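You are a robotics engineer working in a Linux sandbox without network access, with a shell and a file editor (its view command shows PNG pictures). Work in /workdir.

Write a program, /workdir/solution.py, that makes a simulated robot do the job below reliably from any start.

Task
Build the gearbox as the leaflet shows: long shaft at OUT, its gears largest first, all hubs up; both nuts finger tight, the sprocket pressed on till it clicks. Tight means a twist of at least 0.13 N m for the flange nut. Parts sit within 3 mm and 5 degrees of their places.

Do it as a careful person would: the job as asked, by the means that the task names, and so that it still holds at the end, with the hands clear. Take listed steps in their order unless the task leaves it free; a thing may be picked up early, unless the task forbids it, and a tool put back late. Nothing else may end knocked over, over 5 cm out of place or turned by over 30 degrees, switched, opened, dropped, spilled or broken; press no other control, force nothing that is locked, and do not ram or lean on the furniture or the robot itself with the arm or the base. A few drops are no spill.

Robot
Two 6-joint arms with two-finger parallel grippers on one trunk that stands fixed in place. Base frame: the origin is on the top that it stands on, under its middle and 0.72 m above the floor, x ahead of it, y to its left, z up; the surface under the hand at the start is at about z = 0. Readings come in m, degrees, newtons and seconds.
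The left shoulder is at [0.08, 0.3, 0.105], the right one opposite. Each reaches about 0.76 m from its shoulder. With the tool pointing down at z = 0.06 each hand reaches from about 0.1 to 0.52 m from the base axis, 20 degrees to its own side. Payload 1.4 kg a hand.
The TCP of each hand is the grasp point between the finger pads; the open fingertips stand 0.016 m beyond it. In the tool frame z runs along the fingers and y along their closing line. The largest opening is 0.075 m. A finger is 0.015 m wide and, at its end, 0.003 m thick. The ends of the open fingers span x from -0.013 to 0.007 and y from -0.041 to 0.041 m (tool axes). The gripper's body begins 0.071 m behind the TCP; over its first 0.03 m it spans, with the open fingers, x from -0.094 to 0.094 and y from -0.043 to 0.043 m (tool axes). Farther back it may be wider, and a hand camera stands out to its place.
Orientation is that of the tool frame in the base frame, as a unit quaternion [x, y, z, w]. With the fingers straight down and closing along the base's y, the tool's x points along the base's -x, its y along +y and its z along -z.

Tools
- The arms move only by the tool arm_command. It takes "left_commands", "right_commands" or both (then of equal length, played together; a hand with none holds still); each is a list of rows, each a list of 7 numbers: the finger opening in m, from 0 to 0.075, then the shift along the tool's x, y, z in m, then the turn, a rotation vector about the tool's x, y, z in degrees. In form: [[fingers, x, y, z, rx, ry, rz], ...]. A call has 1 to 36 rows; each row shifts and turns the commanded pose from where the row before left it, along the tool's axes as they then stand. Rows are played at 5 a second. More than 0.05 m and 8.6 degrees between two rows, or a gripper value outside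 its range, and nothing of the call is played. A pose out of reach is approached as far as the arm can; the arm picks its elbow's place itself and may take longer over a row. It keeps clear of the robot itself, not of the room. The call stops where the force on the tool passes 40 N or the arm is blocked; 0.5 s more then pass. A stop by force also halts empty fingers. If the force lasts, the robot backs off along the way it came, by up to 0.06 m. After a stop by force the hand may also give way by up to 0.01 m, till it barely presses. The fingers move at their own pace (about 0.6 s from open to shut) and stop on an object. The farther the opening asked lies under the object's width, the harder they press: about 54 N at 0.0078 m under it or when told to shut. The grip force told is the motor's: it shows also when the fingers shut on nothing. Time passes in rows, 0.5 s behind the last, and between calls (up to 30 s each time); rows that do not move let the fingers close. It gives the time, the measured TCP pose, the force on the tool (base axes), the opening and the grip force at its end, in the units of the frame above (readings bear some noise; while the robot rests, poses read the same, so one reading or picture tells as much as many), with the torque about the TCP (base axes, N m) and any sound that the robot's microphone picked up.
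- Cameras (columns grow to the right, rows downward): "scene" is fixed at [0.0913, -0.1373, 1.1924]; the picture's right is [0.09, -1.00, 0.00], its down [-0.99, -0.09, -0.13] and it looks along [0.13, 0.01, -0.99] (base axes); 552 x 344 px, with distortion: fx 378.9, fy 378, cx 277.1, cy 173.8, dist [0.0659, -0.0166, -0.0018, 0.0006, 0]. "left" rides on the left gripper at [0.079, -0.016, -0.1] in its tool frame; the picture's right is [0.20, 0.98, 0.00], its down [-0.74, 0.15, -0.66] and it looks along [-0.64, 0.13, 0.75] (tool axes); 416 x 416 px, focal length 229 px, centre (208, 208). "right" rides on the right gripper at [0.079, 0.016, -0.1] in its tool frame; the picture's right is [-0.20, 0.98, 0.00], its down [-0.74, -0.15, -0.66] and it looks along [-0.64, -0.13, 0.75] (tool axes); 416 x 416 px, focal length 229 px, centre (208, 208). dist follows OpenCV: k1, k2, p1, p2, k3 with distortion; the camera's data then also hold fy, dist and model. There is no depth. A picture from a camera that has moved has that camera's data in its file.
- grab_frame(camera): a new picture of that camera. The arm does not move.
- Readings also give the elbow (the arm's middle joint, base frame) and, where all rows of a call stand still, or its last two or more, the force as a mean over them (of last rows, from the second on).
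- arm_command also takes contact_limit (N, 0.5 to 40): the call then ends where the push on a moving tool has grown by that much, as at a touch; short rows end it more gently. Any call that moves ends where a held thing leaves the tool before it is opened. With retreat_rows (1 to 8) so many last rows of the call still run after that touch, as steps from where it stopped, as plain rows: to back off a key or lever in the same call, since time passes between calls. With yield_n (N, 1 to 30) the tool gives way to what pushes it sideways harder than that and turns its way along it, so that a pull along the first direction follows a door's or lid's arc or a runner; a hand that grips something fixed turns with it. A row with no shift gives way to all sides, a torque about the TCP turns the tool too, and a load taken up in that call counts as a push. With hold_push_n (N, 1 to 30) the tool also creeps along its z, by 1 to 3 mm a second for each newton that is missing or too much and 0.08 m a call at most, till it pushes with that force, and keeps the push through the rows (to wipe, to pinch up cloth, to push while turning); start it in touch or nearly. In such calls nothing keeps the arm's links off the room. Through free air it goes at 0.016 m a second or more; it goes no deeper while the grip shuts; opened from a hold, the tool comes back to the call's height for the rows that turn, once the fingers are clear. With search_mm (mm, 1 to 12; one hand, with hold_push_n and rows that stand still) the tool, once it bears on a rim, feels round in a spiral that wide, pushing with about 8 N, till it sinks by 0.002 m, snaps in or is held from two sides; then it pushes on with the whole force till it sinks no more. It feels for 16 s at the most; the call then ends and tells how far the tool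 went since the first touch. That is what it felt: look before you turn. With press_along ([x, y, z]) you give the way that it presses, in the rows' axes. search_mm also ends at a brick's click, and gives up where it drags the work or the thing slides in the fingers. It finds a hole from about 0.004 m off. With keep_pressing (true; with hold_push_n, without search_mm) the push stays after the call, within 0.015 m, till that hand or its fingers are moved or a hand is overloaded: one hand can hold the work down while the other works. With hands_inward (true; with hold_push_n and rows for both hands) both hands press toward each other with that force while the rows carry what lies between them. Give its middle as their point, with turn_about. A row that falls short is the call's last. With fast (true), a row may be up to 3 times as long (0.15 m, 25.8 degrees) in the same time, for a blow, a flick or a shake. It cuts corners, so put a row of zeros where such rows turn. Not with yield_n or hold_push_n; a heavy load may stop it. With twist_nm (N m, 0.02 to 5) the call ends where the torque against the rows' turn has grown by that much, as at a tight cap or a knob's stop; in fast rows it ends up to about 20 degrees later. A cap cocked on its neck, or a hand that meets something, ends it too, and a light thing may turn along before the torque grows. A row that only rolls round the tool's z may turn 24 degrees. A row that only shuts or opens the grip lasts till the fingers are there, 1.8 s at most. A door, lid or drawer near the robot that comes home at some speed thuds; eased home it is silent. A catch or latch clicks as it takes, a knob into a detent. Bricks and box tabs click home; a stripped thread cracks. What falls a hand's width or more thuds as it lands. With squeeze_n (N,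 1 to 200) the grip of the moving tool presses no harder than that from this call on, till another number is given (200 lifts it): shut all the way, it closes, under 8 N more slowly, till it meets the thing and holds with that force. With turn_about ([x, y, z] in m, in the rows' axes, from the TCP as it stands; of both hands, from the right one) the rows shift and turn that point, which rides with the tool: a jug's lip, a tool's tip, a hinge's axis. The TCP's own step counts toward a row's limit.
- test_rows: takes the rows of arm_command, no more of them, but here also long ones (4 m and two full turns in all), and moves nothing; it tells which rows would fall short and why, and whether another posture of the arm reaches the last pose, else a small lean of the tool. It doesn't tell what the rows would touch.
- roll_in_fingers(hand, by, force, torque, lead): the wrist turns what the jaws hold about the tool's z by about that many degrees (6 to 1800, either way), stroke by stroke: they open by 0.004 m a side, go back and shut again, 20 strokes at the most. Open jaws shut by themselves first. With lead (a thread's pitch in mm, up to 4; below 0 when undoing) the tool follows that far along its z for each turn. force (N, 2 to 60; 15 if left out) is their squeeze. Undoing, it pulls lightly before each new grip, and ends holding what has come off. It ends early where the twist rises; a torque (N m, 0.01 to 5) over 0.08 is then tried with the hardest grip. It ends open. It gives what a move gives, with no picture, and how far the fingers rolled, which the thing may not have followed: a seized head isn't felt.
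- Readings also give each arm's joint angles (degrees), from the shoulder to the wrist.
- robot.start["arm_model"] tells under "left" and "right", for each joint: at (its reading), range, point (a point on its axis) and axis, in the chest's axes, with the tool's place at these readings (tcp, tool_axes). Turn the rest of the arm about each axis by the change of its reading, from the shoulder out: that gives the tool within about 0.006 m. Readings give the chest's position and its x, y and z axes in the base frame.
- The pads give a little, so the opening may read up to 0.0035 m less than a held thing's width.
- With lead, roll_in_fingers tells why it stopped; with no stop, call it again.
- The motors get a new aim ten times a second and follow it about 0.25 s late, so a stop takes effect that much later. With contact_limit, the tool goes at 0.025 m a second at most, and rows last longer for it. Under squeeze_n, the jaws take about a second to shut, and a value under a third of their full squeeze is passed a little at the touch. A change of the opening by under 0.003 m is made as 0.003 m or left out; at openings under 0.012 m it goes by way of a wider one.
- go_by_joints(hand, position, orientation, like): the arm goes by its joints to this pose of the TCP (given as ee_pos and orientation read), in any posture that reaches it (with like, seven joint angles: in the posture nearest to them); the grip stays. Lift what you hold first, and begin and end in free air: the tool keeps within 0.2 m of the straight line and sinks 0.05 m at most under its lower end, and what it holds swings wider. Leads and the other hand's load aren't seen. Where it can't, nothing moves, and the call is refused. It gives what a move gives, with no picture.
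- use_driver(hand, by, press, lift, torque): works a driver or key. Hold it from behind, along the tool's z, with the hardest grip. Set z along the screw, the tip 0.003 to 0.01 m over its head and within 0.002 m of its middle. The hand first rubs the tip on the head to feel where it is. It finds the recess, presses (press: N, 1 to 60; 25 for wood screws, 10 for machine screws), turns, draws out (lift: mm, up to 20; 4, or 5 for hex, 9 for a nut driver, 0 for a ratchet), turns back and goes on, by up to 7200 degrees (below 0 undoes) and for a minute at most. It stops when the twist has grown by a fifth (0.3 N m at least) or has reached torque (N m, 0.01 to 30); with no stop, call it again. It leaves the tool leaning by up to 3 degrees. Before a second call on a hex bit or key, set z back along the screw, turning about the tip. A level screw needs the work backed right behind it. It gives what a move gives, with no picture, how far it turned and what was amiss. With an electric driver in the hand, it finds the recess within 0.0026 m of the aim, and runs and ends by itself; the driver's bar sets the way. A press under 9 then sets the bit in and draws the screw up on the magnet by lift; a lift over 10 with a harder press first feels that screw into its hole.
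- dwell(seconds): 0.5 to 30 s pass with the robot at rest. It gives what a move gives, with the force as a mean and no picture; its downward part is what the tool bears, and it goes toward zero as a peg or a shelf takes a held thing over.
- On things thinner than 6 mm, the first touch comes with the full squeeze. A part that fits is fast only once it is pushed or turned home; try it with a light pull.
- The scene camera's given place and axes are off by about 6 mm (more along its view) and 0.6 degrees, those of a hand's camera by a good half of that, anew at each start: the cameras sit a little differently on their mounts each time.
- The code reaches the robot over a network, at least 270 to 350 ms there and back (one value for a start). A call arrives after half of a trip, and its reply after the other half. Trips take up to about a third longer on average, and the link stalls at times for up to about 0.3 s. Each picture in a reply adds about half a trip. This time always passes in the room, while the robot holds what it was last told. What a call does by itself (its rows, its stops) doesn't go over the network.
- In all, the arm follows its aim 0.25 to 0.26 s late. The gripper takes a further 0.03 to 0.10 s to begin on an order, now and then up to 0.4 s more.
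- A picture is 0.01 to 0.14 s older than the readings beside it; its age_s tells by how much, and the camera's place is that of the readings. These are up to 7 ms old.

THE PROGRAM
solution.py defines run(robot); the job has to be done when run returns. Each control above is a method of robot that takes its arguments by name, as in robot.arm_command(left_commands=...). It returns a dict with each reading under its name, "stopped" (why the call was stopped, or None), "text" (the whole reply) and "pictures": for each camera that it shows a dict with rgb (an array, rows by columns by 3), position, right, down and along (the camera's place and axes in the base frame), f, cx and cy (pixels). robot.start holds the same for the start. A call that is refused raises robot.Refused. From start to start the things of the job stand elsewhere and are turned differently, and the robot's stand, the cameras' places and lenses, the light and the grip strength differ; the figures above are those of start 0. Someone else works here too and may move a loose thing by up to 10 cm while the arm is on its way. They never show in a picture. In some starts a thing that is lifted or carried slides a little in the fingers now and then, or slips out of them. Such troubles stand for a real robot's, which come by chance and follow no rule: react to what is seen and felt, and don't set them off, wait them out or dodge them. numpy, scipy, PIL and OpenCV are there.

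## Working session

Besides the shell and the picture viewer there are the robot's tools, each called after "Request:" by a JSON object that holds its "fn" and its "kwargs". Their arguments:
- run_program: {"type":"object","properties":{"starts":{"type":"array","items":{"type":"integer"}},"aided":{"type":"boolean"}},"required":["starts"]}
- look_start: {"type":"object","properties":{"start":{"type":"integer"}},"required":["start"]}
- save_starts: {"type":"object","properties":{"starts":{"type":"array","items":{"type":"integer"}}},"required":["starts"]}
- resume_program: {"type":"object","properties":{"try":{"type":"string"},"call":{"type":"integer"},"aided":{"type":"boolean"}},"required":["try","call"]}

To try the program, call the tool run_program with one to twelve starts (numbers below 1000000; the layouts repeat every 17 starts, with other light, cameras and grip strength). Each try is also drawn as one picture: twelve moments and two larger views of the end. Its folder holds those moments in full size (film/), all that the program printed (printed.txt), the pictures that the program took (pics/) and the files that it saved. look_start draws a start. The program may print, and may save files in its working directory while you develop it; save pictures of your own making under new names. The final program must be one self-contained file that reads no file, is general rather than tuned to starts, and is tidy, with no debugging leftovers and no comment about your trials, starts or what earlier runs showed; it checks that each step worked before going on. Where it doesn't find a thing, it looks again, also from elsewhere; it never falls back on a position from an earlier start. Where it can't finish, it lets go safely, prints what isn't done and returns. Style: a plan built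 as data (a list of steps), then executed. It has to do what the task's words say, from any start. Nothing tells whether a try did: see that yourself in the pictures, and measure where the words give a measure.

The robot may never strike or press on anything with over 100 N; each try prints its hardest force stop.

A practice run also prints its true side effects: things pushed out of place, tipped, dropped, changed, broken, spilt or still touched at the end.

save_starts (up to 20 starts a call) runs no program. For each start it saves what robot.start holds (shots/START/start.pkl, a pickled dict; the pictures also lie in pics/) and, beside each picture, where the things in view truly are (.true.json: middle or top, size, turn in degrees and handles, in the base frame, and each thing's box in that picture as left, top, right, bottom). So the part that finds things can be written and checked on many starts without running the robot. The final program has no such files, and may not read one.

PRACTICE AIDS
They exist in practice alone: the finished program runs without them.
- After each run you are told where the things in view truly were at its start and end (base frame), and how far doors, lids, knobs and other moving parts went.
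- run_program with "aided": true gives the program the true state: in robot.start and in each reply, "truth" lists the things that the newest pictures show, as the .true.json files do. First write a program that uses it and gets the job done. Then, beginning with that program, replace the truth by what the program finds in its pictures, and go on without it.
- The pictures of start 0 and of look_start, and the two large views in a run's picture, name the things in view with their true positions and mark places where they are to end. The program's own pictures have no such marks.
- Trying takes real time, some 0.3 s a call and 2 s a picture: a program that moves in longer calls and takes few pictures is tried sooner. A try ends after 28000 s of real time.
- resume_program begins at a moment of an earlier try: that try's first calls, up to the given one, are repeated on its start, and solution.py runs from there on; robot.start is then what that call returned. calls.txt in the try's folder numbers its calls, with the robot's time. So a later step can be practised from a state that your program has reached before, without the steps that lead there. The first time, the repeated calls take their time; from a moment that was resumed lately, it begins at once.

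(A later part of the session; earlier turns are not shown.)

```bash
cd /workdir; cat src/c_vision.py src/d_belief.py
```

```text
# -------------------------------------------------------------------- vision

def sample(image, pixels):
    """Bilinear values of an image at an array of pixels with two leading axes."""
    return cv2.remap(image, (pixels - 0.5).astype(np.float32), None, cv2.INTER_LINEAR, borderMode=cv2.BORDER_REPLICATE)


def hidden_by(points, eye, solids, shrink=0.8 * MM):
    """Which points lie behind one of the upright cylinders, seen from the eye."""
    if not len(solids):
        return np.zeros(len(points), bool)
    sight = (eye - points)[:, None]
    rise = np.where(abs(sight[..., 2]) < 1e-6, 1e-6, sight[..., 2])
    ends = np.sort([(solids[:, 3] + shrink - points[:, 2:]) / rise, (solids[:, 4] - shrink - points[:, 2:]) / rise], axis=0)
    first, last = np.maximum(ends[0], 0), np.minimum(ends[1], 1)
    offset = solids[None, :, :2] - points[:, None, :2]
    nearest = np.clip((offset * sight[..., :2]).sum(-1) / ((sight[..., :2] ** 2).sum(-1) + 1e-12), first, np.maximum(first, last))
    return ((last > first) & (length(nearest[..., None] * sight[..., :2] - offset) < solids[:, 2] - shrink)).any(1)


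class View:
    """A picture in logarithmic brightness and opponent colours, with the camera's pose."""

    def __init__(self, picture, side=None):
        self.side = side
        axes = np.array([picture["right"], picture["down"], picture["along"]]).T
        self.told = frame(Rotation.from_matrix(axes).as_matrix(), picture["position"])
        self.pose = self.told
        self.focal = np.array([picture["f"], picture.get("fy", picture["f"])])
        self.centre = np.array([picture["cx"], picture["cy"]])
        self.distortion = picture.get("dist")
        red, green, blue = cv2.split(np.log(cv2.GaussianBlur(np.float32(picture["rgb"]), (0, 0), 0.7) + 12))
        self.image = cv2.merge([(red + green + blue) / 3, red - green, blue - (red + green) / 2])
        self.free = np.ones(red.shape, np.float32)

    @property
    def eye(self):
        return self.pose[:3, 3]

    def project(self, points):
        local = (points - self.eye) @ self.pose[:3, :3]
        flat = np.where(local[..., 2:] > 0.01, local[..., :2] / np.maximum(local[..., 2:], 0.01), 9.0)
        if self.distortion is not None:
            k1, k2, p1, p2, k3 = self.distortion
            x, y = np.moveaxis(np.clip(flat, -1.3, 1.3), -1, 0)
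            square = x * x + y * y
            gain = 1 + square * (k1 + square * (k2 + square * k3))
            flat = np.stack([x * gain + 2 * p1 * x * y + p2 * (square + 2 * x * x),
                             y * gain + 2 * p2 * x * y + p1 * (square + 2 * y * y)], -1)
        return flat * self.focal + self.centre

    def inside(self, pixels, border=3):
        return ((pixels > border) & (pixels < np.array(self.free.shape[::-1]) - border)).all(-1)

    def shows(self, pixels):
        return self.inside(pixels) & (sample(self.free, np.atleast_2d(pixels)[None] if pixels.ndim < 3 else pixels)
                                      .reshape(pixels.shape[:-1]) > 0.5)

    def hide_gripper(self, tool, width):
        """Blanks out the fingers and the gripper's body."""
        covered = np.zeros(self.free.shape, np.uint8)
        body = np.array(list(itertools.product((16, -60), (-70, 70), (-69, -80))))
        pieces = [body]
        for sign in (1, -1):
            corners = np.array(finger_lines(width / MM, sign))
            pieces += [corners[:, step:step + 2].reshape(-1, 3) for step in range(len(FINGER_Z) - 1)]
        for piece in pieces:
            cv2.fillConvexPoly(covered, cv2.convexHull(np.int32(self.project(carry(tool, piece * MM)))), 1)
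        self.free = np.float32(cv2.dilate(np.maximum.accumulate(covered * (np.arange(len(covered)) > 340)[:, None], 0).astype(np.uint8)
                                          | covered, np.ones((5, 5), np.uint8)) == 0)


@dataclass
class Match:
    """An outline laid on a picture: the twist that fits, its information, and how much of it was found."""
    twist: np.ndarray
    information: np.ndarray
    target: np.ndarray
    share: float
    count: int
    score: float


class Outline:
    """The edge points of a thing that a view should show, and the search for them."""

    STRONG = 0.12

    def __init__(self, view, shape, pose, solids, masked=True):
        self.view, self.shape, self.pose, self.solids, self.masked = view, shape, pose, solids, masked

    def lay(self, twist):
        """Pixels, normals in the picture, their derivative by the twist, and contrasts."""
        view, pose = self.view, twisted(self.pose, twist)
        eye = carry(inverse(pose), view.eye)
        rows = self.shape.edges(eye / MM)
        rows = rows[~hidden_by(rows[:, :3], eye, np.reshape(self.shape.solids, (-1, 5)) * MM)]
        points = carry(pose, rows[:, :3])
        pixels = view.project(points)
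        seen = (view.shows(pixels) if self.masked else view.inside(pixels)) & ~hidden_by(points, view.eye, self.solids, -0.7 * MM)
        rows, points, pixels = rows[seen], points[seen], pixels[seen]
        by_shift = np.stack([view.project(points + 1e-5 * axis) - pixels for axis in (X, Y, Z)], -1) / 1e-5
        along, outward = (np.einsum("nij,nj->ni", by_shift, rows[:, part] @ pose[:3, :3].T) for part in (slice(3, 6), slice(6, 9)))
        normals = along[:, ::-1] * [1, -1] / (length(along)[:, None] + 1e-9)
        normals *= np.sign((normals * outward).sum(1))[:, None]
        derivative = np.concatenate([np.cross((points - pose[:3, 3])[:, None], by_shift), by_shift], -1)
        return pixels, normals, derivative, rows[:, 9:]

    def coarse(self, twist, spread, tries):
        """The best few twists from sliding the outline over the picture."""
        pixels, normals, derivative, contrasts = self.lay(twist)
        if len(pixels) < 8:
            return []
        mean = derivative.mean(0)
        scatter = mean @ spread @ mean.T + np.eye(2)
        if np.trace(scatter) < 4.5:
            return [twist]
        reach = np.minimum(3.5 * np.sqrt(np.diag(scatter)), 60)
        slides = np.stack(np.meshgrid(*(np.arange(-half, half + 1, 1.5) for half in reach)), -1)
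        pick = slice(None, None, 1 + len(pixels) // 160)
        spots, normals, contrasts = slides.reshape(-1, 1, 2) + pixels[pick], normals[pick], contrasts[pick]
        inner, middle, outer = (sample(self.view.image, spots + step * normals) for step in (-2, 0, 2))
        answer = ((inner - outer) * contrasts[:, :3]).sum(-1) + contrasts[:, 3] * (middle - (inner + outer) / 2)[..., 0]
        found = (np.tanh(answer / (2 * self.STRONG)) * self.view.inside(spots)).mean(1).reshape(slides.shape[:2])
        found = np.float32(found - 0.01 * np.einsum("abi,ij,abj->ab", slides, np.linalg.inv(scatter), slides))
        peaks = np.argwhere(found >= cv2.dilate(found, np.ones((5, 5), np.uint8)))
        peaks = sorted(peaks, key=lambda peak: -found[tuple(peak)])[:tries]
        gain = spread @ mean.T @ np.linalg.inv(scatter - 0.99 * np.eye(2))
        return [twist + gain @ slides[tuple(peak)] for peak in peaks]

    def measure(self, pixels, normals, contrasts, reach):
        """How far along its normal each point's edge lies, and how clear that edge is."""
        steps = np.arange(-reach - 2, reach + 2.1, 0.5)
        spots = pixels[:, None] + steps[:, None] * normals[:, None]
        tangents = normals[:, None, ::-1] * [1, -1]
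        profile = sum(sample(self.view.image, spots + step * tangents) for step in (-0.8, 0, 0.8)) / 3
        answer = np.einsum("nsc,nc->ns", profile[:, 3:-5] - profile[:, 5:-3], contrasts[:, :3])
        answer += contrasts[:, 3:] * (profile[:, 4:-4] - (profile[:, :-8] + profile[:, 8:]) / 2)[..., 0]
        steps = steps[4:-4]
        before, here, after = answer[:, :-2], answer[:, 1:-1], answer[:, 2:]
        merit = np.where((here >= before) & (here >= after), here, 0) * np.exp(-0.5 * (steps[1:-1] / reach) ** 2)
        best = (np.arange(len(pixels)), merit.argmax(1))
        offsets = steps[1:-1][best[1]] + 0.25 * (before - after)[best] / np.minimum((before - 2 * here + after)[best], -1e-6)
        clear = np.where(merit[best] > 0.2 * self.STRONG, np.minimum(here[best] / self.STRONG, 1), 0)
        return np.where(clear > 0, offsets, 0), clear

    def refine(self, twist, spread, reaches):
        for reach in reaches:
            pixels, normals, derivative, contrasts = self.lay(twist)
            if len(pixels) < 8:
                return None
            offsets, clear = self.measure(pixels, normals, contrasts, reach)
            slope = np.einsum("ni,nij->nj", normals, derivative)
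            wanted, misses = offsets + slope @ twist, offsets
            for scale in (reach, reach / 2, reach / 4):
                weights = clear / (1 + (misses / scale) ** 2) / 0.6 ** 2
                information, target = slope.T @ (weights[:, None] * slope), slope.T @ (weights * wanted)
                pull = np.linalg.solve(np.eye(6) + information @ spread, target)
                twist = spread @ pull
                misses = wanted - slope @ twist
        found = (np.minimum(2 * clear, 1) * np.exp(-0.5 * (misses / 0.7) ** 2)).sum()
        return Match(twist, information, target, found / len(pixels), len(pixels), found / (len(pixels) + 10) - 0.004 * pull @ twist)

    def match(self, spread, tries=3):
        """The best fit, given the covariance of the thing's twist against the camera."""
        yaws, period = [0.0], self.shape.period
        axis = self.pose[:3, 2]
        doubt = np.sqrt(max(axis @ spread[:3, :3] @ axis, 0))
        if period and doubt > period / 8:
            yaws = np.arange(-2, 3) * period / 5
        starts = [twist for yaw in yaws for twist in self.coarse(np.r_[yaw * axis, 0, 0, 0], spread, tries if len(yaws) == 1 else 1)]
        matches = [self.refine(twist, spread, (4, 3, 2.5, 2, 1.5, 1.5)) for twist in starts]
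        return max((match for match in matches if match), key=lambda match: match.score, default=None)


# -------------------------------------------------------------------- belief

class Belief:
    """The Kalman filter. Its members keep their own estimates and get a slot in the covariance."""

    SIZE = 216

    def __init__(self):
        self.spread = np.zeros((self.SIZE, self.SIZE))
        self.members = []

    def enrol(self, member, sigmas):
        first = self.members[-1].slot.stop if self.members else 0
        member.slot = slice(first, first + len(sigmas))
        self.members.append(member)
        self.reset(member, sigmas)

    def reset(self, member, sigmas):
        self.fade(member.slot, 0.0)
        self.loosen(member.slot, sigmas)

    def fade(self, slot, kept):
        self.spread[slot] *= np.reshape(kept, (-1, 1))
        self.spread[:, slot] *= kept

    def loosen(self, slot, sigmas):
        self.spread[slot, slot] += np.diag(np.square(sigmas))

    def update(self, slope, noise, information, target):
        """Takes in a measurement of slope @ state + noise, given in information form."""
        shared = self.spread @ slope.T
        gain = shared @ np.linalg.inv(np.eye(len(slope)) + information @ (slope @ shared + noise))
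        change = gain @ target
        self.spread -= gain @ information @ shared.T
        self.spread = (self.spread + self.spread.T) / 2
        for member in self.members:
            member.correct(change[member.slot])


def sigmas_of(lean, yaw, across, up):
    """Standard deviations of an upright thing's twist, from degrees and mm."""
    return np.array([lean * DEG, lean * DEG, yaw * DEG, across * MM, across * MM, up * MM])


class Body:
    """Something with an uncertain pose in its parent's frame; with no parent, in the base frame."""

    def __init__(self, belief, local, sigmas, parent=None):
        self.belief, self.local, self.parent = belief, local, parent
        belief.enrol(self, sigmas)

    @property
    def pose(self):
        return self.parent.pose @ self.local if self.parent else self.local

    @property
    def position(self):
        return self.pose[:3, 3]

    def correct(self, change):
        self.local = twisted(self.local, change)

    def slope(self):
        """The derivative of its twist in the base frame by the filter's state."""
        if not self.parent:
            return np.eye(6, Belief.SIZE, self.slot.start)
        outer = self.parent.pose
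        slope = lever(outer[:3, :3] @ self.local[:3, 3]) @ self.parent.slope()
        slope[:, self.slot] = both_parts(outer[:3, :3])
        return slope

    def slope_against(self, other):
        return self.slope() - lever(self.position - other.pose[:3, 3]) @ other.slope()

    def doubt_against(self, other):
        """The standard deviation of its level position as seen from the other."""
        slope = self.slope_against(other)[3:5]
        return np.sqrt(np.linalg.eigvalsh(slope @ self.belief.spread @ slope.T)[-1])

    def put(self, parent, local, sigmas):
        self.parent, self.local = parent, local
        self.belief.reset(self, sigmas)


class Thing(Body):
    def __init__(self, belief, kind):
        super().__init__(belief, np.eye(4), np.zeros(6))
        self.kind, self.shape, self.known = kind, SHAPES[kind], False

    def put(self, parent, local, sigmas):
        super().put(parent, local, sigmas)
        self.known = True

    def solids(self):
        """Its cylinders in the base frame."""
        solids = np.reshape(self.shape.solids, (-1, 5)) * MM
        middles = carry(self.pose, np.c_[solids[:, :2], solids[:, 3:].mean(1)])
        halves = (solids[:, 4] - solids[:, 3]) / 2
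        return np.c_[middles[:, :2], solids[:, 2], middles[:, 2] - halves, middles[:, 2] + halves]


class Hand:
    """Where a tool truly is. Each joint errs by an offset, a give under load, a scale and a drift."""

    OFFSET = np.array([2.5, 2.5, 2.5, 2.5, 2.5, 2.5]) * DEG
    GIVE = np.array([0.0, 0.15, 0.3, 0.5, 0.5, 0.0]) * DEG
    SCALE = np.array([0.6, 0.6, 0.6, 0.6, 0.6, 0.6]) * DEG
    DRIFT = np.array([0.2, 0.15, 0.15, 0.25, 0.25, 0.25]) * DEG

    def __init__(self, belief, start, side):
        self.belief, self.side, self.linkage = belief, side, Linkage(start, side)
        self.errors = np.zeros((4, 6))
        belief.enrol(self, np.r_[self.OFFSET, self.GIVE, self.SCALE, self.DRIFT])
        self.home = self.joints = self.linkage.from_reading(start[side + "_joint angles"])
        self.width = start[side + "_width"]
        picture = start["pictures"][side]
        sign = 1 if side == "left" else -1
        axes = np.array([[0.2029 * sign, 0.9792, 0], [-0.7382, 0.1530 * sign, -0.6570], [-0.6434, 0.1333 * sign, 0.7539]]).T
        self.mount = frame(Rotation.from_matrix(axes).as_matrix(), np.array([78.9, -16.45 * sign, -100.1]) * MM)
        self.camera = Body(belief, self.mount, np.repeat([0.25 * DEG, 3 * MM], 3), self)
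        self.read(View(picture).told @ inverse(self.mount))

    def factors(self, joints):
        loads = self.linkage.loads(*self.linkage.forward(joints)[1:])
        return np.array([np.ones(6), loads, joints - self.home, np.ones(6)])

    def read(self, told):
        """Takes in the tool's pose as the motors tell it."""
        joints = self.linkage.solve(told)
        kept = np.exp(-abs(joints - self.joints) / (20 * DEG) - length(joints - self.joints) / (120 * DEG))
        drift = slice(self.slot.stop - 6, self.slot.stop)
        self.belief.fade(drift, kept)
        self.belief.loosen(drift, self.DRIFT * np.sqrt(1 - kept ** 2))
        self.errors[3] *= kept
        self.told, self.joints, self.now = told, joints, self.factors(joints)
        self.correct(np.zeros(24))

    def correct(self, change):
        self.errors += change.reshape(4, 6)
        self.pose, spots, hinges = self.linkage.forward(self.joints + (self.errors * self.now).sum(0))
        self.by_joints = np.hstack([hinges, np.cross(hinges, spots[6] - spots[:6])]).T

    def slope(self):
        slope = np.zeros((6, Belief.SIZE))
        slope[:, self.slot] = np.tile(self.by_joints, 4) * self.now.ravel()
        return slope

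    def joints_for(self, pose):
        """What the joints read when the tool truly has this pose."""
        joints = self.linkage.solve(pose)
        return joints - (self.errors * self.factors(joints - self.errors[0])).sum(0)
```

```bash
cd /workdir; cat src/e_arm.py src/f_room.py
```

```text
# ---------------------------------------------------------------------- arms

OPEN = 0.075
PINCH = np.array([1.0, 0, 10.0]) * MM
TIP_BEYOND, TIP_HALF = 5 * MM, 6 * MM


def finger_balls():
    """Points on the faces of the shut finger at +y, in mm, with no radius."""
    balls = []
    for z in np.arange(15, -72, -5.0):
        back, inner, outer = (np.interp(-z, -FINGER_Z, table) for table in (FINGER_BACK, FINGER_INNER, FINGER_OUTER))
        back = min(back, -2)
        balls += [(x, y, z, 0) for x in np.linspace(FINGER_FRONT, back, 2 + int((FINGER_FRONT - back) / 9)) for y in (inner, outer)]
        balls += [(FINGER_FRONT, y, z, 0) for y in np.arange(inner + 7, outer - 3, 7)]
    return np.array(balls)


def hull_balls(side, width):
    """Balls (x, y, z, radius) in the tool's frame that stand for fingers, body and camera."""
    finger = FINGER_BALLS + [0, width / MM / 2, 0, 0]
    half, sign = max(43, width / MM / 2 + 30) - 12, 1 if side == "left" else -1
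    palm = [(x, y, -83, 12) for x in np.linspace(-82, 4, 8) for y in np.linspace(-half, half, 7)]
    body = [(-44, 0, z, 32) for z in (-110, -135, -160)]
    camera = [(85, -17 * sign, -106, 24)] + [(x, -8 * sign, -125, 14) for x in (0, 20, 40, 60)]
    return np.vstack([finger, finger * [1, -1, 1, 1], palm, body, camera]) * MM


FINGER_BALLS = finger_balls()


class Arm(Hand):
    """Moves one arm through poses that are given in the true frame."""

    MOST_ROWS = 36

    def __init__(self, robot, belief, side):
        super().__init__(belief, robot.start, side)
        self.robot, self.reply = robot, robot.start
        self.opening, self.held = OPEN, None
        self.aim, self.trail = self.told, np.zeros(6)

    def note(self, reply):
        self.reply, self.width = reply, reply[self.side + "_width"]
        self.read(frame(Rotation.from_quat(reply[self.side + "_orientation"]).as_matrix(), reply[self.side + "_ee_pos"]))

    @property
    def force(self):
        return np.array(self.reply[self.side + "_contact_force"])

    def slack(self, pose):
        return self.linkage.slack(self.linkage.solve(pose) - self.errors[0])

    def still(self, count=1):
        return [[self.opening, 0, 0, 0, 0, 0, 0]] * count

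    def rows(self, poses, step):
        """The rows that take the aim through these poses, allowing for how the tool trails it."""
        rows = []
        for pose in poses:
            goal = twisted(self.linkage.forward(self.joints_for(pose))[0], self.trail)
            twist = twist_between(self.aim, goal)
            for following in between(self.aim, goal, int(max(length(twist[3:]) / step, length(twist[:3]) / (8.4 * DEG))) + 1):
                change = inverse(self.aim) @ following
                rows.append([self.opening, *change[:3, 3].tolist(), *(turn_vector(change[:3, :3]) / DEG).tolist()])
                self.aim = following
        return rows

    def play(self, rows, **options):
        """Plays the rows; tells why they were cut short, if they were."""
        for first in range(0, len(rows), self.MOST_ROWS):
            self.note(self.robot.arm_command(**{self.side + "_commands": rows[first:first + self.MOST_ROWS]}, **options))
            stop = self.reply["stopped"] or next((key for key in self.reply if "out of reach" in key), None)
            if stop:
                self.aim = twisted(self.told, self.trail)
                return stop
        return None

    def follow(self, poses, step=0.045):
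        stop = self.play(self.rows(poses, step) + self.still())
        if stop:
            raise Trouble(f"the {self.side} arm was stopped: {stop}")

    def miss(self, pose):
        """How far the tool is from a pose, with a degree counting as a millimetre."""
        twist = twist_between(self.pose, pose)
        return max(length(twist[3:]), length(twist[:3]) / DEG * MM)

    def learn_trail(self, gain):
        self.trail += gain * (twist_between(self.told, self.aim) - self.trail)

    def settle(self, pose, within=1.0 * MM, tries=4):
        """Brings the tool to a pose in free air. The joints stick and slip, so corrections are damped."""
        for _ in range(tries):
            if self.miss(pose) < within:
                break
            gap = twist_between(self.pose, pose)
            self.follow([twisted(pose, -gap * MM / length(gap[3:]) * 2), pose] if length(gap[3:]) > 6 * MM else [pose], 0.015)
            self.learn_trail(0.6)

    def set_opening(self, opening, **options):
        self.opening = float(np.clip(opening, 0, OPEN))
        self.play(self.still(3), **options)

    def lifted(self, pose, height):
        """The pose moved to that height, tilted outward and drawn in no more than the arm needs."""
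        outward = level(heading(pose[:3, 3] - self.linkage.base))
        for cost in range(12):
            for drawn in range(cost // 2 + 1):
                axes = turn(np.cross(outward, Z) * 5 * DEG * (cost - 2 * drawn)) @ pose[:3, :3]
                moved = frame(axes, pose[:3, 3] * [1, 1, 0] + height * Z - 0.02 * drawn * outward)
                if self.slack(moved) > 2.5 * DEG:
                    return moved
        return None

    def balls(self, pose, hull):
        """The hull at a pose, with the wrist and the forearm, in the base frame."""
        spots = self.linkage.forward(self.linkage.solve(pose))[1]
        limbs = np.vstack([spots[4], np.linspace(spots[3], spots[2], 6)])
        return np.vstack([np.c_[carry(pose, hull[:, :3]), hull[:, 3]], np.c_[limbs, np.full(7, 0.045)]])


# ---------------------------------------------------------------------- room

KINDS = ["housing", "rack", "leaflet", "long shaft", "short shaft", "bridge", "sprocket",
         "bearing", "bearing", "nut", "nut", *TEETH]
STAND = np.array([[0.06, 0.3, 0.06, 0, 0.16], [0.06, -0.3, 0.06, 0, 0.16], [0, 0, 0.055, 0, 0.03], [0, 0, 0.03, 0, 1.2]])
ON_TABLE = sigmas_of(0.3, 0, 4, 0.3)


def gaps(balls, solids):
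    """The least distance between balls and upright cylinders."""
    low, high = balls[:, :2].min(0) - 0.08, balls[:, :2].max(0) + 0.08
    near = ((solids[:, :2] + solids[:, 2:3] > low) & (solids[:, :2] - solids[:, 2:3] < high)).all(1)
    solids = np.float32(solids[near & (solids[:, 4] > (balls[:, 2] - balls[:, 3]).min() - 0.04)])
    if not len(solids):
        return 0.04
    x, y, z, radius = np.float32(balls[balls[:, 2] - balls[:, 3] < solids[:, 4].max() + 0.04]).T[..., None]
    across = np.hypot(x - solids[:, 0], y - solids[:, 1]) - solids[:, 2]
    up = np.maximum(solids[:, 3] - z, z - solids[:, 4])
    distance = np.hypot(np.maximum(across, 0), np.maximum(up, 0)) + np.minimum(np.maximum(across, up), 0)
    return float((distance - radius).min(initial=0.04))


class Room:
    """The robot's picture of its workplace: what is where, and how to get about in it."""

    MATCH_NOISE = np.diag(sigmas_of(0.1, 0.1, 0.1, 0.1) ** 2)

    def __init__(self, robot):
        self.robot, self.belief = robot, Belief()
        self.arms = [Arm(robot, self.belief, side) for side in SIDES]
        self.things = [Thing(self.belief, kind) for kind in KINDS]
        self.housing, self.rack, self.leaflet = self.things[:3]

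    def known(self, *but):
        return [thing for thing in self.things if thing.known and thing not in but]

    def solids(self, *but):
        return np.vstack([STAND] + [thing.solids() for thing in self.known(*but)])

    # ----- looking

    def weigh(self, view, slope, outline, least=0.45):
        """Matches an outline and, if enough of it is found, learns from it."""
        match = outline.match(slope @ self.belief.spread @ slope.T + self.MATCH_NOISE)
        if match is None or match.count < 14:
            return None
        if match.score > least * match.count / (match.count + 10) and match.share > least:
            self.belief.update(slope, self.MATCH_NOISE, match.information, match.target)
            return True
        return False

    def picture(self, arm):
        view = View(self.robot.grab_frame(camera=arm.side)["pictures"][arm.side])
        arm.read(view.told @ inverse(arm.mount))
        view.pose = arm.camera.pose
        if arm.width > 0.02 and not arm.held:
            slope = arm.slope() - lever(arm.pose[:3, 3] - arm.camera.position) @ arm.camera.slope()
            self.weigh(view, slope, Outline(view, Shape(finger_edges(arm.width / MM)), arm.pose, [], masked=False), 0.6)
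            view.pose = arm.camera.pose
        view.hide_gripper(arm.pose, arm.width)
        return view

    def sight(self, arm, view, thing):
        """Whether the thing is where it is believed to be; None if the view can't tell."""
        view.pose = arm.camera.pose
        outline = Outline(view, thing.shape, thing.pose, self.solids(thing))
        return self.weigh(view, thing.slope_against(arm.camera), outline)

    def look(self, arm, *things):
        """Takes a picture and tells for each of these things whether it shows it."""
        view = self.picture(arm)
        others = [thing for thing in self.known(self.housing, self.leaflet, *things) if length(thing.position - arm.camera.position) < 0.35]
        seen = {thing: self.sight(arm, view, thing) for thing in [self.housing, *things, *others]}
        self.last_view = view
        return [seen[thing] for thing in things]

    # ----- getting about

    def leaflet_gap(self, balls):
        x, y, z = carry(inverse(self.leaflet.pose), balls[:, :3]).T
        before = z * np.sin(LEAFLET_LEAN) - x * np.cos(LEAFLET_LEAN)
        return (np.max([before, abs(y) - LEAFLET_HALF * MM, z - LEAFLET_TALL * MM, x - 0.2], 0) - balls[:, 3]).min()

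    def clearance(self, arm, pose, hull, solids):
        """How near the arm comes to anything at that pose; the fingers may touch the table."""
        balls = arm.balls(pose, hull)
        bulky = balls[balls[:, 3] > 0.0115]
        gap = min(gaps(balls[:-3], solids), (bulky[:, 2] - bulky[:, 3]).min())
        return min(gap, self.leaflet_gap(balls) - 0.005) if self.leaflet.known else gap

    def hull(self, arm):
        """The arm's hull with what it holds."""
        balls = hull_balls(arm.side, max(arm.opening, arm.width))
        if arm.held:
            rims = [[x + radius * np.cos(angle), y + radius * np.sin(angle), z] for x, y, radius, foot, top in arm.held.shape.solids
                    for z in np.linspace(foot, top, 2 + int((top - foot) / 15)) for angle in np.linspace(0, 2 * np.pi, int(4 + radius / 1.5), endpoint=False)]
            balls = np.vstack([balls, np.c_[carry(arm.held.local, np.array(rims) * MM), np.zeros(len(rims))]])
        return balls

    def column(self, arm, pose, height):
        """Poses straight up from this one, or None if the arm doesn't get that high."""
        count = int(np.ceil((height - pose[2, 3]) / 0.03))
        poses = [pose] + [arm.lifted(pose, z) for z in np.linspace(pose[2, 3], height, max(count, 0) + 1)[1:]]
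        return None if any(pose is None for pose in poses) else poses

    def sweep(self, arm, first, second):
        """Poses between two others, with the joints moving evenly."""
        start, end = arm.linkage.solve(first), arm.linkage.solve(second)
        count = int(max(abs(end - start).max() / (7 * DEG), length(second[:3, 3] - first[:3, 3]) / 0.025)) + 1
        return [arm.linkage.forward(joints)[0] for joints in np.linspace(start, end, count + 1)[1:-1]]

    def route(self, arm, goal):
        """Up, across and down, as low as leaves room."""
        hull, solids = self.hull(arm), self.solids(arm.held)
        best, best_gap = None, -np.inf
        for height in (0.07, 0.1, 0.13, 0.16, 0.19, 0.22, 0.25, 0.28):
            up, down = self.column(arm, arm.pose, height), self.column(arm, goal, height)
            if up is None or down is None:
                break
            across = self.sweep(arm, up[-1], down[-1])
            gap = min((min(self.clearance(arm, pose, hull, solids), carry(pose, hull[:, :3])[:, 2].min() - 0.015) for pose in across), default=1)
            if gap > best_gap:
                best, best_gap = up[1:] + across + down[::-1], gap
            if gap > 0.022:
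                break
        if best_gap < 0.006:
            raise Trouble(f"no free way for the {arm.side} arm")
        return best

    def travel(self, arm, goal):
        arm.follow(self.route(arm, goal))
        arm.learn_trail(0.9)
        arm.settle(goal, 5 * MM, 2)
```

```bash
cd /workdir; cat src/g_handling.py dev/common.py dev/xh.py dev/x5.py dev/build.py dev/rep.sh dev/u.py
```

```text
# ------------------------------------------------------------------ handling

@dataclass(frozen=True)
class Grip:
    """The fingertips' height over a part's foot, its width there, and the turn between its pairs of flats."""
    tip: float
    width: float
    period: float = 0.0


GRIPS = {"bearing": Grip(3.5 * MM, 35 * MM), "long shaft": Grip(60 * MM, 15 * MM), "short shaft": Grip(40 * MM, 15 * MM),
         "bridge": Grip(2 * MM, 38 * MM, np.pi), "nut": Grip(4 * MM, 15 * MM, 60 * DEG), "sprocket": Grip(6.5 * MM, 26 * MM),
         **{name: Grip(12 * MM, 26 * MM) for name in TEETH}}
TILTS = np.arange(0, 36, 5) * DEG
SPARE = 16 * MM


def grasp_pose(kind, foot, yaw, tilt):
    """The tool's pose on an upright part with its foot there."""
    axes = tool_axes(yaw, tilt)
    return frame(axes, foot + (GRIPS[kind].tip + TIP_BEYOND * np.cos(tilt) + TIP_HALF * np.sin(tilt)) * Z - axes @ PINCH)


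def yaw_of(tool):
    return heading(tool[:3, 1]) - np.pi / 2


@dataclass(frozen=True)
class Grasp:
    cost: float
    arm: Arm
    yaw: float
    tilt: float


@dataclass(frozen=True)
class Berth:
    """Where a part is taken or left: its foot, the straight way up from there, and the tool's possible headings."""
    foot: np.ndarray
    rise: float
    yaws: np.ndarray
    spare: float = SPARE
    sunk: float = 0.0


class Handler(Room):
    """Picks parts up and puts them down."""

    def berth_of(self, thing):
        period = GRIPS[thing.kind].period
        across = heading(thing.pose[:3, 0]) + np.pi / 2
        yaws = across + np.arange(0, 2 * np.pi - 0.01, period) if period else np.arange(0, 360, 15) * DEG
        return Berth(thing.position, 0.025, yaws)

    def best_grasp(self, arm, thing, berth, tilt):
        """The best heading of the tool at a berth, or None."""
        hull, solids = hull_balls(arm.side, GRIPS[thing.kind].width + berth.spare), self.solids(thing)
        outward, best = heading(berth.foot - arm.linkage.base), None
        for yaw in sorted(berth.yaws, key=lambda yaw: abs(wrap(yaw - outward))):
            pose = grasp_pose(thing.kind, berth.foot, yaw, tilt)
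            cost = 0.6 * abs(wrap(yaw - outward)) + 1.5 * tilt + 5 * max(tilt - 25 * DEG, 0)
            slack = min(arm.slack(pose), arm.slack(shifted(pose, berth.rise * Z)))
            if slack < 2 * DEG or best and cost > best.cost:
                continue
            column = self.column(arm, shifted(pose, berth.rise * Z), 0.16)
            if column is None:
                continue
            gap = self.clearance(arm, pose, hull, solids) + berth.sunk
            if gap > 0.002:
                gap = min(gap, *(self.clearance(arm, above, hull, solids) for above in column[::2]))
            cost += max(0.018 - gap, 0) ** 2 / 0.008 ** 2 + max(6 * DEG - slack, 0) / (4 * DEG)
            if gap > 0.002 and (not best or cost < best.cost):
                best = Grasp(cost, arm, yaw, tilt)
        return best

    def best_pair(self, arm, thing, source, target):
        """The cheapest grasp at one berth and its counterpart at the other, or None."""
        pairs = []
        for tilt in TILTS:
            leave = self.best_grasp(arm, thing, target, tilt)
            take = leave and self.best_grasp(arm, thing, source, tilt)
            if take:
                pairs.append((take, leave))
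        return min(pairs, key=lambda pair: pair[0].cost + pair[1].cost, default=None)

    def park(self, arm):
        """Swings the arm out to its own side."""
        outward = (85 if arm.side == "left" else -85) * DEG
        goal = frame(tool_axes(outward, 20 * DEG), arm.linkage.base * [1, 1, 0] + 0.24 * level(outward) + 0.19 * Z)
        if arm.miss(goal) > 0.03:
            self.travel(arm, goal)

    def take_over(self, arm):
        for other in self.arms:
            if other is not arm:
                self.park(other)

    def pick(self, thing, grasp):
        arm, grip = grasp.arm, GRIPS[thing.kind]
        offset = grasp.yaw - heading(thing.pose[:3, 0])

        def goal(height=0.0):
            yaw = heading(thing.pose[:3, 0]) + offset if grip.period else grasp.yaw
            return shifted(grasp_pose(thing.kind, thing.position, yaw, grasp.tilt), height * Z)

        self.take_over(arm)
        arm.opening = grip.width + SPARE
        clear = thing.shape.tall - grip.tip
        self.travel(arm, arm.lifted(goal(), goal(clear + 0.055)[2, 3]))
        self.belief.loosen(thing.slot, ON_TABLE * [0, 0, 1, 1, 1, 0])
        if not self.look(arm, thing)[0]:
            raise Trouble(f"the {thing.kind} is not where it was")
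        for height in (clear + 0.008,):
            arm.settle(arm.lifted(goal(), goal(height)[2, 3]), 1.5 * MM, 2)
            self.look(arm, thing)
        arm.settle(goal(), 1.2 * MM, 5)
        self.close_on(arm, thing)

    def close_on(self, arm, thing):
        grip = GRIPS[thing.kind]
        arm.set_opening(0)
        if not -4.5 * MM < arm.width - grip.width < 1.5 * MM:
            raise Trouble(f"the fingers did not close on the {thing.kind} as they should")
        yaw, own = yaw_of(arm.pose), heading(thing.pose[:3, 0])
        own -= wrap(own + np.pi / 2 - yaw, grip.period) if grip.period else 0
        pinch = carry(arm.pose, PINCH)
        foot = thing.position - level(yaw + np.pi / 2) * ((thing.position - pinch) @ level(yaw + np.pi / 2))
        thing.put(arm, inverse(arm.pose) @ upright(foot, own), np.array([0.7 * DEG, 1.5 * DEG, 0.7 * DEG, MM, 0.4 * MM, MM]))
        arm.held = thing

    def holding(self, arm, foot, yaw):
        """The tool's pose that has the held part upright with its foot there."""
        thing = arm.held
        pose = upright(foot) @ inverse(thing.local)
        return upright(foot, yaw - yaw_of(pose)) @ inverse(thing.local)

    def let_go(self, arm, parent, local, sigmas, spare=SPARE):
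        thing, arm.held = arm.held, None
        arm.set_opening(GRIPS[thing.kind].width + spare)
        thing.put(parent, local, sigmas)

    def free_spots(self, thing, arms):
        """Places on the table that these arms reach and that leave the most room round the thing."""
        own = thing.solids()
        balls, solids = np.c_[own[:, :2] - thing.position[:2], np.full(len(own), 0.005), own[:, 2]], self.solids(thing)
        spots = []
        for spot in itertools.product(np.arange(0.14, 0.48, 0.02), np.arange(-0.5, 0.51, 0.02), [0.0]):
            reaches = [length((spot - arm.linkage.base)[:2]) for arm in arms]
            if min(reaches) > 0.24 and max(reaches) < 0.48 and self.leaflet_gap(balls + [*spot, 0]) > 0.08:
                room = gaps(balls + [*spot, 0], solids)
                if room > 0.012:
                    spots.append((0.2 * max(max(reaches), 0.36) - room + 0.02 * length(spot - thing.position), spot))
        chosen = []
        for _, spot in sorted(spots):
            if all(length(np.subtract(spot, other)) > 0.035 for other in chosen):
                chosen.append(np.array(spot))
        return chosen[:10]

    def fetch(self, thing, arm, target):
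        """Gets the thing into this arm's hand, by way of the table if it can't take it as the target needs."""
        for _ in range(3):
            source = self.berth_of(thing)
            direct = self.best_pair(arm, thing, source, target)
            cost, detour = total(direct) - 2.0, None
            for giver in self.arms if cost > 1.0 and "shaft" not in thing.kind else ():
                if all(self.best_grasp(giver, thing, source, tilt) is None for tilt in TILTS):
                    continue
                for spot in self.free_spots(thing, [arm, giver]):
                    stage = Berth(spot, 0.025, source.yaws)
                    onward = self.best_pair(arm, thing, stage, target)
                    there = total(onward) < cost and self.best_pair(giver, thing, source, stage)
                    if there and total(onward) + total(there) / 2 < cost:
                        cost, detour = total(onward) + total(there) / 2, (spot, *there)
                        if total(onward) < 3.0:
                            break
            if detour:
                spot, take, leave = detour
                self.pick(thing, take)
                self.put_down(take.arm, spot, leave.yaw)
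            elif direct:
                self.pick(thing, direct[0])
                return direct[1]
            else:
                break
        raise Trouble(f"found no way to take the {thing.kind}")

    def put_down(self, arm, spot, yaw):
        thing = arm.held
        self.travel(arm, self.holding(arm, spot + 0.02 * Z, yaw))
        self.look(arm, thing)
        arm.follow([self.holding(arm, spot + height * Z, yaw) for height in (0.008, 0.003, 0, -0.002, -0.003)])
        self.let_go(arm, None, upright(thing.position * [1, 1, 0], heading(thing.pose[:3, 0])), ON_TABLE + [0, 0, 3 * DEG, 0, 0, 0])
        arm.follow([shifted(arm.pose, 0.025 * Z)])


def total(pair):
    return pair[0].cost + pair[1].cost if pair else np.inf
# ---------------- dev helpers
import pickle, os, sys, time
np.set_printoptions(precision=2, suppress=True, linewidth=170)
KIND = {'ball bearing': 'bearing', 'short input shaft': 'short shaft', 'long output shaft': 'long shaft', 'bearing bridge': 'bridge', 'flange nut': 'nut', 'drive sprocket': 'sprocket'}
def kind_of(n): return KIND.get(n, n.replace('-hubbed', ''))
class Tap:
    """counts calls and logs replies"""
    def __init__(s, robot, n=0):
        s.r = robot; s.start = robot.start; s.Refused = robot.Refused; s.n = n; s.truth = robot.start.get('truth'); s.f = open('replies.txt', 'a')
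    def __getattr__(s, k):
        if k.startswith('__'): raise AttributeError(k)
        def call(**a):
            rep = getattr(s.r, k)(**a); s.n += 1
            if 'truth' in rep: s.truth = rep['truth']
            opts = {x: (y if 'commands' not in x else len(y)) for x, y in a.items()}
            s.f.write(f"{s.n} {k} {opts} " + str({x: y for x, y in rep.items() if x not in ('text', 'pictures', 'truth', 'chest position', 'chest axes') and 'elbow' not in x and (x.split('_')[0] not in SIDES or any(x.split('_')[0] in str(z) for z in (*a, *[v for v in a.values() if isinstance(v, str)])))}) + '\n'); s.f.flush()
            return rep
        return call
    def __getstate__(s): return {'n': s.n}
    def __setstate__(s, d): s.__dict__.update(d)
def by_truth(room, truth):
    T = {}
    for t in truth: T.setdefault(kind_of(t['name']), []).append(t)
    a, b = (np.array(T[k][0]['centre']) * [1, 1, 0] for k in ('long shaft', 'short shaft'))
    yaw = round((heading(b - a) / DEG - 90) / 45) * 45 * DEG
    room.rack.put(None, upright((a + b) / 2, yaw), sigmas_of(.05, 1, 2, .2))
    h = (a + b) / 2 - turn(yaw * Z) @ [.115, .2, 0]
    room.housing.put(None, upright(h, yaw), sigmas_of(.02, .5, 2, .1))
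    room.leaflet.put(None, upright(h + .185 * level(yaw), yaw), sigmas_of(.1, 5, 30, 1))
    for th in room.things[3:]:
        t = T[th.kind].pop()
        th.put(None, upright([*t['centre'][:2], t['foot_top_z'][0]], (t['yaw'] - (90 if th.kind == 'bridge' else 0)) * DEG), sigmas_of(.3, 30 if th.kind in ('nut', 'sprocket') else 2 if th.kind == 'bridge' else 0, 2, .3))
SHOTS = []
_pic, _sight = Room.picture, Room.sight
def pic2(s, arm):
    v = _pic(s, arm); SHOTS.append(dict(n=s.robot.n, side=arm.side, seen=[])); return v
def sight2(s, arm, view, thing):
    r = _sight(s, arm, view, thing)
    SHOTS[-1]['seen'].append((s.things.index(thing), r))
    SHOTS[-1].update(cam=arm.camera.pose, tool=arm.pose, told=arm.told, width=arm.width, errors=arm.errors.copy(), held=arm.held and s.things.index(arm.held),
                     poses=[t.pose if t.known else None for t in s.things], truth=s.robot.truth)
    return r
Room.picture, Room.sight = pic2, sight2
def save(job, tag):
    class P(pickle.Pickler):
        def persistent_id(s, o):
            if isinstance(o, Shape): return ('shape', next(k for k, v in SHAPES.items() if v is o))
            if isinstance(o, Tap): return ('robot', '')
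            if isinstance(o, type) and o.__name__ in globals() and globals()[o.__name__] is o and o.__module__ == Room.__module__: return ('class', o.__name__)
    P(open(f'state_{job.robot.n}_{tag}.pkl', 'wb')).dump(job)
    pickle.dump(SHOTS, open('shots.pkl', 'wb'))
    print('== saved', job.robot.n, tag)
def load(robot, path):
    tap = Tap(robot, int(os.path.basename(path).split('_')[1]))
    class U(pickle.Unpickler):
        def persistent_load(s, p): return SHAPES[p[1]] if p[0] == 'shape' else tap if p[0] == 'robot' else globals()[p[1]]
    return U(open(path, 'rb')).load()
def mm(v): return (np.asarray(v) * 1e3).round(1)
def tw(t): return np.r_[t[:3] / DEG, t[3:] / MM].round(1)
def calibrate(room, arm):
    H = room.housing
    room.look(arm)
    yaw = heading(H.position - arm.linkage.base)
    for dx, dy, z, dyaw, tilt in ((-.03, 0, .19, 0, 20), (0, .03, .18, 25, 15), (-.02, -.02, .18, -25, 20)):
        room.travel(arm, frame(tool_axes(yaw + dyaw * DEG, tilt * DEG), H.position + [dx, dy, z])); room.look(arm)
def at(room, y, z): return carry(room.housing.pose, np.array([0, y, z]) * MM)
def rel(room, th): return tw(twist_between(np.eye(4), inverse(room.housing.pose) @ th.pose))
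def tr(room, th):
    c = [t for t in room.robot.truth or [] if kind_of(t['name']) == th.kind]
    t = min(c, key=lambda t: length(np.array(t['centre']) - th.position), default=None)
    return t and (t['centre'], t['foot_top_z'], t['tilt'], t['yaw'])
def named(room, kind, k=0): return [t for t in room.things if t.kind == kind][k]
def push(room, arm, foot, yaw, step=.002, still=2):
    st = arm.play(arm.rows([room.holding(arm, foot, yaw)], step) + arm.still(still))
    print('   push to', mm(foot[2]), st, rel(room, arm.held), arm.force, arm.width, arm.reply.get('sound', ''))
    return arm.held.position[2]
def spiral(room, arm, foot, yaw, R=.003):
    pts = [foot + R * min(1, (k + 2) / 16) * level(k * 1.05) for k in range(20)] + [foot]
    st = arm.play(arm.rows([room.holding(arm, p, yaw) for p in pts], .01) + arm.still(1))
    print('   spiral', st, rel(room, arm.held), arm.force)
    return arm.held.position[2]
def insert(room, arm, mouth, yaw, others=(), view=.018):
    th = arm.held
    room.travel(arm, arm.lifted(room.holding(arm, mouth(), yaw), room.holding(arm, mouth(), yaw)[2, 3] + view))
    print('  look', room.look(arm, th, *others), rel(room, th), tw(twist_between(np.eye(4), th.local))[3:], tr(room, th), [(rel(room, o), tr(room, o)) for o in others])
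    for attempt in range(3):
        for k in range(3):
            arm.settle(room.holding(arm, mouth() + .005 * Z, yaw), .8 * MM, 3)
            s = room.look(arm, th, *others); err = th.position - mouth()
            print('  look', s, mm(err), tr(room, th))
            if length(err[:2]) < .7 * MM: break
        z = push(room, arm, mouth() - .007 * Z, yaw)
        if z > mouth()[2] - .002: z = spiral(room, arm, mouth() - .008 * Z, yaw)
        if z < mouth()[2] - .002: return True
        arm.follow([room.holding(arm, mouth() + .008 * Z, yaw)])
    raise Trouble('not in')
def release(room, arm, y, z, spare=.008, rise=.03, sig=(2, 0, .6, 3)):
    th = arm.held
    arm.follow([shifted(arm.pose, -.001 * Z)])
    room.let_go(arm, room.housing, upright(np.array([0, y, z]) * MM), sigmas_of(*sig), spare)
    arm.follow([shifted(arm.pose, rise * Z)], .015)
    print('  after', room.look(arm, th), rel(room, th), tr(room, th))
def do_bearing(room, arm, b, y):
    hy = heading(room.housing.pose[:3, 0]); t0 = time.time()
    leave = room.fetch(b, arm, Berth(at(room, y, 22), .02, hy + np.arange(-30, 31, 15) * DEG, .008, .008))
    print(b.kind, 'fetched', arm.width, leave.yaw / DEG, leave.tilt / DEG, leave.cost)
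    insert(room, arm, lambda: at(room, y, SEAT_TOP), leave.yaw)
    push(room, arm, at(room, y, 14), leave.yaw)
    release(room, arm, y, 16.5)
def do_shaft(room, arm, s, y):
    hy = heading(room.housing.pose[:3, 0])
    leave = room.fetch(s, arm, Berth(at(room, y, 14), .02, hy + np.arange(-30, 31, 15) * DEG, .008))
    print(s.kind, 'fetched', arm.width, leave.yaw / DEG, leave.tilt / DEG, leave.cost)
    arm.follow([shifted(arm.pose, .022 * Z)], .004)
    insert(room, arm, lambda: at(room, y, 27.5), leave.yaw)
    push(room, arm, at(room, y, 8), leave.yaw)
    release(room, arm, y, 13.5, rise=.07, sig=(1, 0, .3, 1))
def do_gear(room, arm, g, shaft, y, z):
    hy = heading(room.housing.pose[:3, 0]); top = lambda: carry(shaft.pose, shaft.shape.tall * Z + .0015 * Z)
    low = max(z, top()[2] / MM - 88)
    leave = room.fetch(g, arm, Berth(at(room, y, low + 15), top()[2] + .008 - (low + 15) * MM, hy + np.arange(-30, 31, 15) * DEG, .008))
    print(g.kind, 'fetched', arm.width, leave.yaw / DEG, leave.tilt / DEG, leave.cost)
    room.belief.loosen(shaft.slot, sigmas_of(.5, 0, 0, 0))
    insert(room, arm, top, leave.yaw, (shaft,), .03)
    hull, solids = hull_balls(arm.side, .034), room.solids(g)
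    for low in np.arange(z, 130, 2):
        if room.clearance(arm, room.holding(arm, at(room, y, low), leave.yaw), hull, solids) > .003: break
    push(room, arm, at(room, y, low + 20), leave.yaw, .01, 0)
    push(room, arm, at(room, y, low - (4 if low == z else 0)), leave.yaw, .004)
    release(room, arm, y, z, rise=.03)
GEARS = [('large red gear', -25, 0), ('small red gear', 25, 0), ('large yellow gear', -25, 1), ('small yellow gear', 25, 1), ('large blue gear', 25, 2), ('small blue gear', -25, 2), ('large green gear', 25, 3), ('small green gear', -25, 3)]
def relocate(room, th):
    room.robot.grab_frame(camera='scene')
    c = [t for t in room.robot.truth if kind_of(t['name']) == th.kind and t['foot_top_z'][0] < .008]
    others = [o for o in room.things if o.kind == th.kind and o is not th]
    c = [t for t in c if all(length(np.array(t['centre'])[:2] - o.position[:2]) > .015 for o in others)]
    print('relocate', c)
    t = c[0]
    th.put(None, upright([*t['centre'][:2], t['foot_top_z'][0]], (t['yaw'] - (90 if th.kind == 'bridge' else 0)) * DEG), sigmas_of(.3, 30 if th.kind in ('nut', 'sprocket') else 2 if th.kind == 'bridge' else 0, 4, .3))
def tried(room, fn, arm, th, *a):
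    for k in range(3):
        try:
            fn(room, arm, th, *a); save(room, th.kind.replace(' ', '-')); return
        except Trouble as e:
            print('TROUBLE', e)
            if 'left the tool' not in str(e) and 'not where' not in str(e) and 'close on' not in str(e): raise
            for x in room.arms:
                x.held = None; th.known = False; x.set_opening(.06); room.park(x)
            relocate(room, th)
def run(robot):
    room = load(robot, '/workdir/runs/011_start8/state_33_bearing.pkl')
    try:
        arm = room.arms[0]
        tried(room, do_bearing, arm, named(room, 'bearing', 1), 25)
        L, S = named(room, 'long shaft'), named(room, 'short shaft')
        tried(room, do_shaft, arm, S, 25)
        tried(room, do_shaft, arm, L, -25)
        for n, y, lv in GEARS:
            tried(room, do_gear, arm, named(room, n), L if y < 0 else S, y, 30 + 19 * lv)
    finally:
        pickle.dump(SHOTS, open('shots.pkl', 'wb'))
import glob,sys
src=''.join(open(f).read() for f in sorted(glob.glob('/workdir/src/*.py')))
open('/workdir/dev/core.py','w').write(src)
out=src+''.join('\n\n'+open('/workdir/dev/'+t).read() for t in sys.argv[1:])
open('/workdir/solution.py','w').write(out)
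#!/bin/bash
# rep.sh run from to
awk -v a=$2 -v b=$3 '$1>=a && $1<=b' runs/$1_*/replies.txt | grep -v grab_frame | sed "s/'left_//g; s/'right_//g; s/\"left joints allow[^]]*]//; s/\"right joints allow[^]]*]//; s/orientation': [^]]*], //; s/'stopped': None, //; s/arm_command //; s/joint angles': [^]]*],//;s/'//g; s/contact_//" | cut -c1-${4:-330}
import numpy as np,cv2,pickle,json,glob
np.set_printoptions(precision=4,suppress=True,linewidth=170)
def start(i): return pickle.load(open(f'/workdir/shots/{i}/start.pkl','rb'))
def truth(i): return json.load(open(f'/workdir/shots/{i}/pics/000_scene.true.json'))['things']
def loadpic(path):
    d=json.load(open(path.replace('.png','.json')))
    for k in ('position','right','down','along','dist'):
        if k in d: d[k]=np.array(d[k])
    d['rgb']=cv2.imread(path)[:,:,::-1].copy()
    return d
def proj(c,P):
    R=np.array([c['right'],c['down'],c['along']]);X=(P-c['position'])@R.T
    x=X[...,0]/X[...,2];y=X[...,1]/X[...,2]
    if 'dist' in c:
        k1,k2,p1,p2,k3=c['dist'];r=x*x+y*y;g=1+k1*r+k2*r*r+k3*r**3
        x,y=x*g+2*p1*x*y+p2*(r+2*x*x),y*g+p1*(r+2*y*y)+2*p2*x*y
    return np.stack([c['f']*x+c['cx'],c.get('fy',c['f'])*y+c['cy']],-1)
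def mosaic(ims,n,path='/workdir/v/b.png',rgb=True):
    ims=list(ims)
    H=max(i.shape[0] for i in ims);W=max(i.shape[1] for i in ims)
    ims=[np.pad(i if i.ndim==3 else np.dstack([i]*3),((0,H-i.shape[0]),(0,W-i.shape[1]),(0,0))) for i in ims]
    while len(ims)%n: ims.append(ims[0]*0)
    m=np.vstack([np.hstack(ims[r:r+n]) for r in range(0,len(ims),n)])
    cv2.imwrite(path,m[:,:,::-1] if rgb else m)
```

```bash
cd /workdir; ls runs/012_start8 | head -40; tail -30 runs/012_start8/printed.txt | cut -c1-260; sed -n 295,330p runs/012_start8/calls.txt | cut -c1-160; ls runs/012_start8/pics | tail -12
```

```text
calls.txt
film
film.png
pics
printed.txt
replies.txt
shots.pkl
solution.py
state_123_long-shaft.pkl
state_145_large-red-gear.pkl
state_176_small-red-gear.pkl
state_198_large-yellow-gear.pkl
state_227_small-yellow-gear.pkl
state_249_large-blue-gear.pkl
state_271_small-blue-gear.pkl
state_297_large-green-gear.pkl
state_327_small-green-gear.pkl
state_73_bearing.pkl
state_99_short-shaft.pkl
  after [True] [ 0.2  0.2  0.   0.2 25.  69.7] ([0.395, 0.185, 0.079], [0.069, 0.088], 0, -14.0)
== saved 249 large-blue-gear
small blue gear fetched 0.025 -29.44650170395279 14.999999999999998 1.6463406559292795
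  look [True, None] [ -0.1   0.5 -24.    3.  -27.6 168.9] [ 5.4  0.  27.2] ([0.397, 0.133, 0.179], [0.169, 0.189], 1, -22.0) [(array([  0.2,   0. ,  -0. ,   0.2, -25.1,  13.9]), ([0.395, 0.135, 0.078], [0.014, 0.142], 0, -90.0))]
  look [True, None] [0.5 0.3 5.1] ([0.395, 0.135, 0.157], [0.147, 0.167], 1, -22.0)
   push to 134.7 None [  0.2   0.2 -23.5  -0.5 -25.6 133.8] [ 1.4 -1.3  0.2] 0.025 
   push to 93.8 None [  0.2   0.3 -23.4  -0.6 -24.9  94.3] [ 3.4 -0.4 -0.4] 0.025 
   push to 73.8 None [  0.1   0.1 -23.4  -0.8 -25.1  74. ] [ 1.5 -1.8 -0.5] 0.025 
  after [True] [  0.6   0.6   0.    0.1 -25.1  69.5] ([0.395, 0.135, 0.079], [0.069, 0.088], 0, -22.0)
== saved 271 small-blue-gear
large green gear fetched 0.025 -14.450899111954294 5.0 1.3826462752054038
  look [True, None] [   3.1   -3.5 -117.2    2.5   24.5  144.8] [ 2.9  0.1 27.9] ([0.395, 0.185, 0.155], [0.142, 0.167], 4, -117.0) [(array([ 0.1,  0.1, -0. ,  0.3, 24.8, 14.5]), ([0.395, 0.185, 0.067], [0.014, 0.12], 0, 152.0))]
  look [True, None] [ 0.6 -0.9  5.1] ([0.395, 0.184, 0.135], [0.126, 0.145], 0, -117.0)
  look [True, None] [ 0.7 -0.8  5.1] ([0.395, 0.184, 0.135], [0.126, 0.145], 0, -117.0)
  look [True, None] [ 0.6 -0.8  5.1] ([0.395, 0.184, 0.135], [0.126, 0.145], 0, -117.0)
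   push to 113.2 None [   0.1    0.6 -117.1    0.3   25.6  112.7] [ 0.9 -0.3 -1.7] 0.025 
   push to 106.7 None [   0.1    0.6 -117.     0.6   25.6  106.1] [ 2.  -1.5 -2.8] 0.025 
   push to 82.7 None [   0.4    0.  -117.     0.2   25.6   88. ] [ 1.3 -2.1  1.8] 0.025 
  after [True] [-0.4 -0.2 -0.   0.3 25.  88.8] ([0.395, 0.185, 0.098], [0.088, 0.107], 0, -117.0)
== saved 297 large-green-gear
small green gear fetched 0.025 -29.445564991571658 10.0 1.4811486347319016
  look [True, None] [ -3.2   2.5 178.7   1.3 -29.1 166. ] [ 3.5 -0.1 28.5] ([0.396, 0.131, 0.175], [0.163, 0.186], 4, 180.0) [(array([ -0. ,  -0.1,  -0. ,   0.2, -25.1,  14. ]), ([0.395, 0.135, 0.078], [0.014, 0.142], 0, -90.0))]
  look [True, None] [ 0.9 -0.3  3.8] ([0.396, 0.135, 0.155], [0.144, 0.165], 2, -180.0)
  look [True, None] [0.5 0.6 3.9] ([0.395, 0.136, 0.155], [0.144, 0.165], 2, -180.0)
  look [True, None] [0.8 0.3 5.3] ([0.395, 0.136, 0.156], [0.146, 0.167], 2, 180.0)
   push to 134.8 None [ -0.2   0.3 179.   -1.1 -25.  136.1] [ 4.3 -2.5  1.4] 0.025 
   push to 110.8 None [ -2.2   1.3 179.   -0.7 -26.  122.5] [-0.5  0.6  2.1] 0.025 
   push to 90.8 None [ -1.    0.9 179.1  -0.9 -25.1  97.6] [ 2.1 -1.   2.7] 0.025 
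  after [True] [  2.    2.    0.    0.6 -25.3  96.4] ([0.395, 0.135, 0.107], [0.097, 0.117], 2, -180.0)
== saved 327 small-green-gear
295 522.9 s arm_command
296 524.6 s arm_command
297 524.9 s grab_frame
298 533.8 s arm_command
299 534.2 s grab_frame
300 536.9 s arm_command
301 538.2 s arm_command
302 538.6 s grab_frame
303 540.5 s arm_command
304 541.9 s arm_command
305 543.2 s arm_command
306 544.9 s arm_command
307 549.3 s arm_command
308 549.6 s grab_frame
309 551.8 s arm_command
310 553.1 s arm_command
311 554.4 s arm_command
312 554.8 s grab_frame
313 556.5 s arm_command
314 557.8 s arm_command
315 559.1 s arm_command
316 559.5 s grab_frame
317 561.1 s arm_command
318 562.4 s arm_command
319 563.7 s arm_command
320 564.0 s grab_frame
321 567.2 s arm_command
322 568.7 s arm_command
323 571.0 s arm_command
324 572.3 s arm_command
325 574.0 s arm_command
326 575.6 s arm_command
327 576.0 s grab_frame
347_left.json
347_left.png
353_left.json
353_left.png
357_left.json
357_left.png
361_left.json
361_left.png
366_left.json
366_left.png
373_left.json
373_left.png
```

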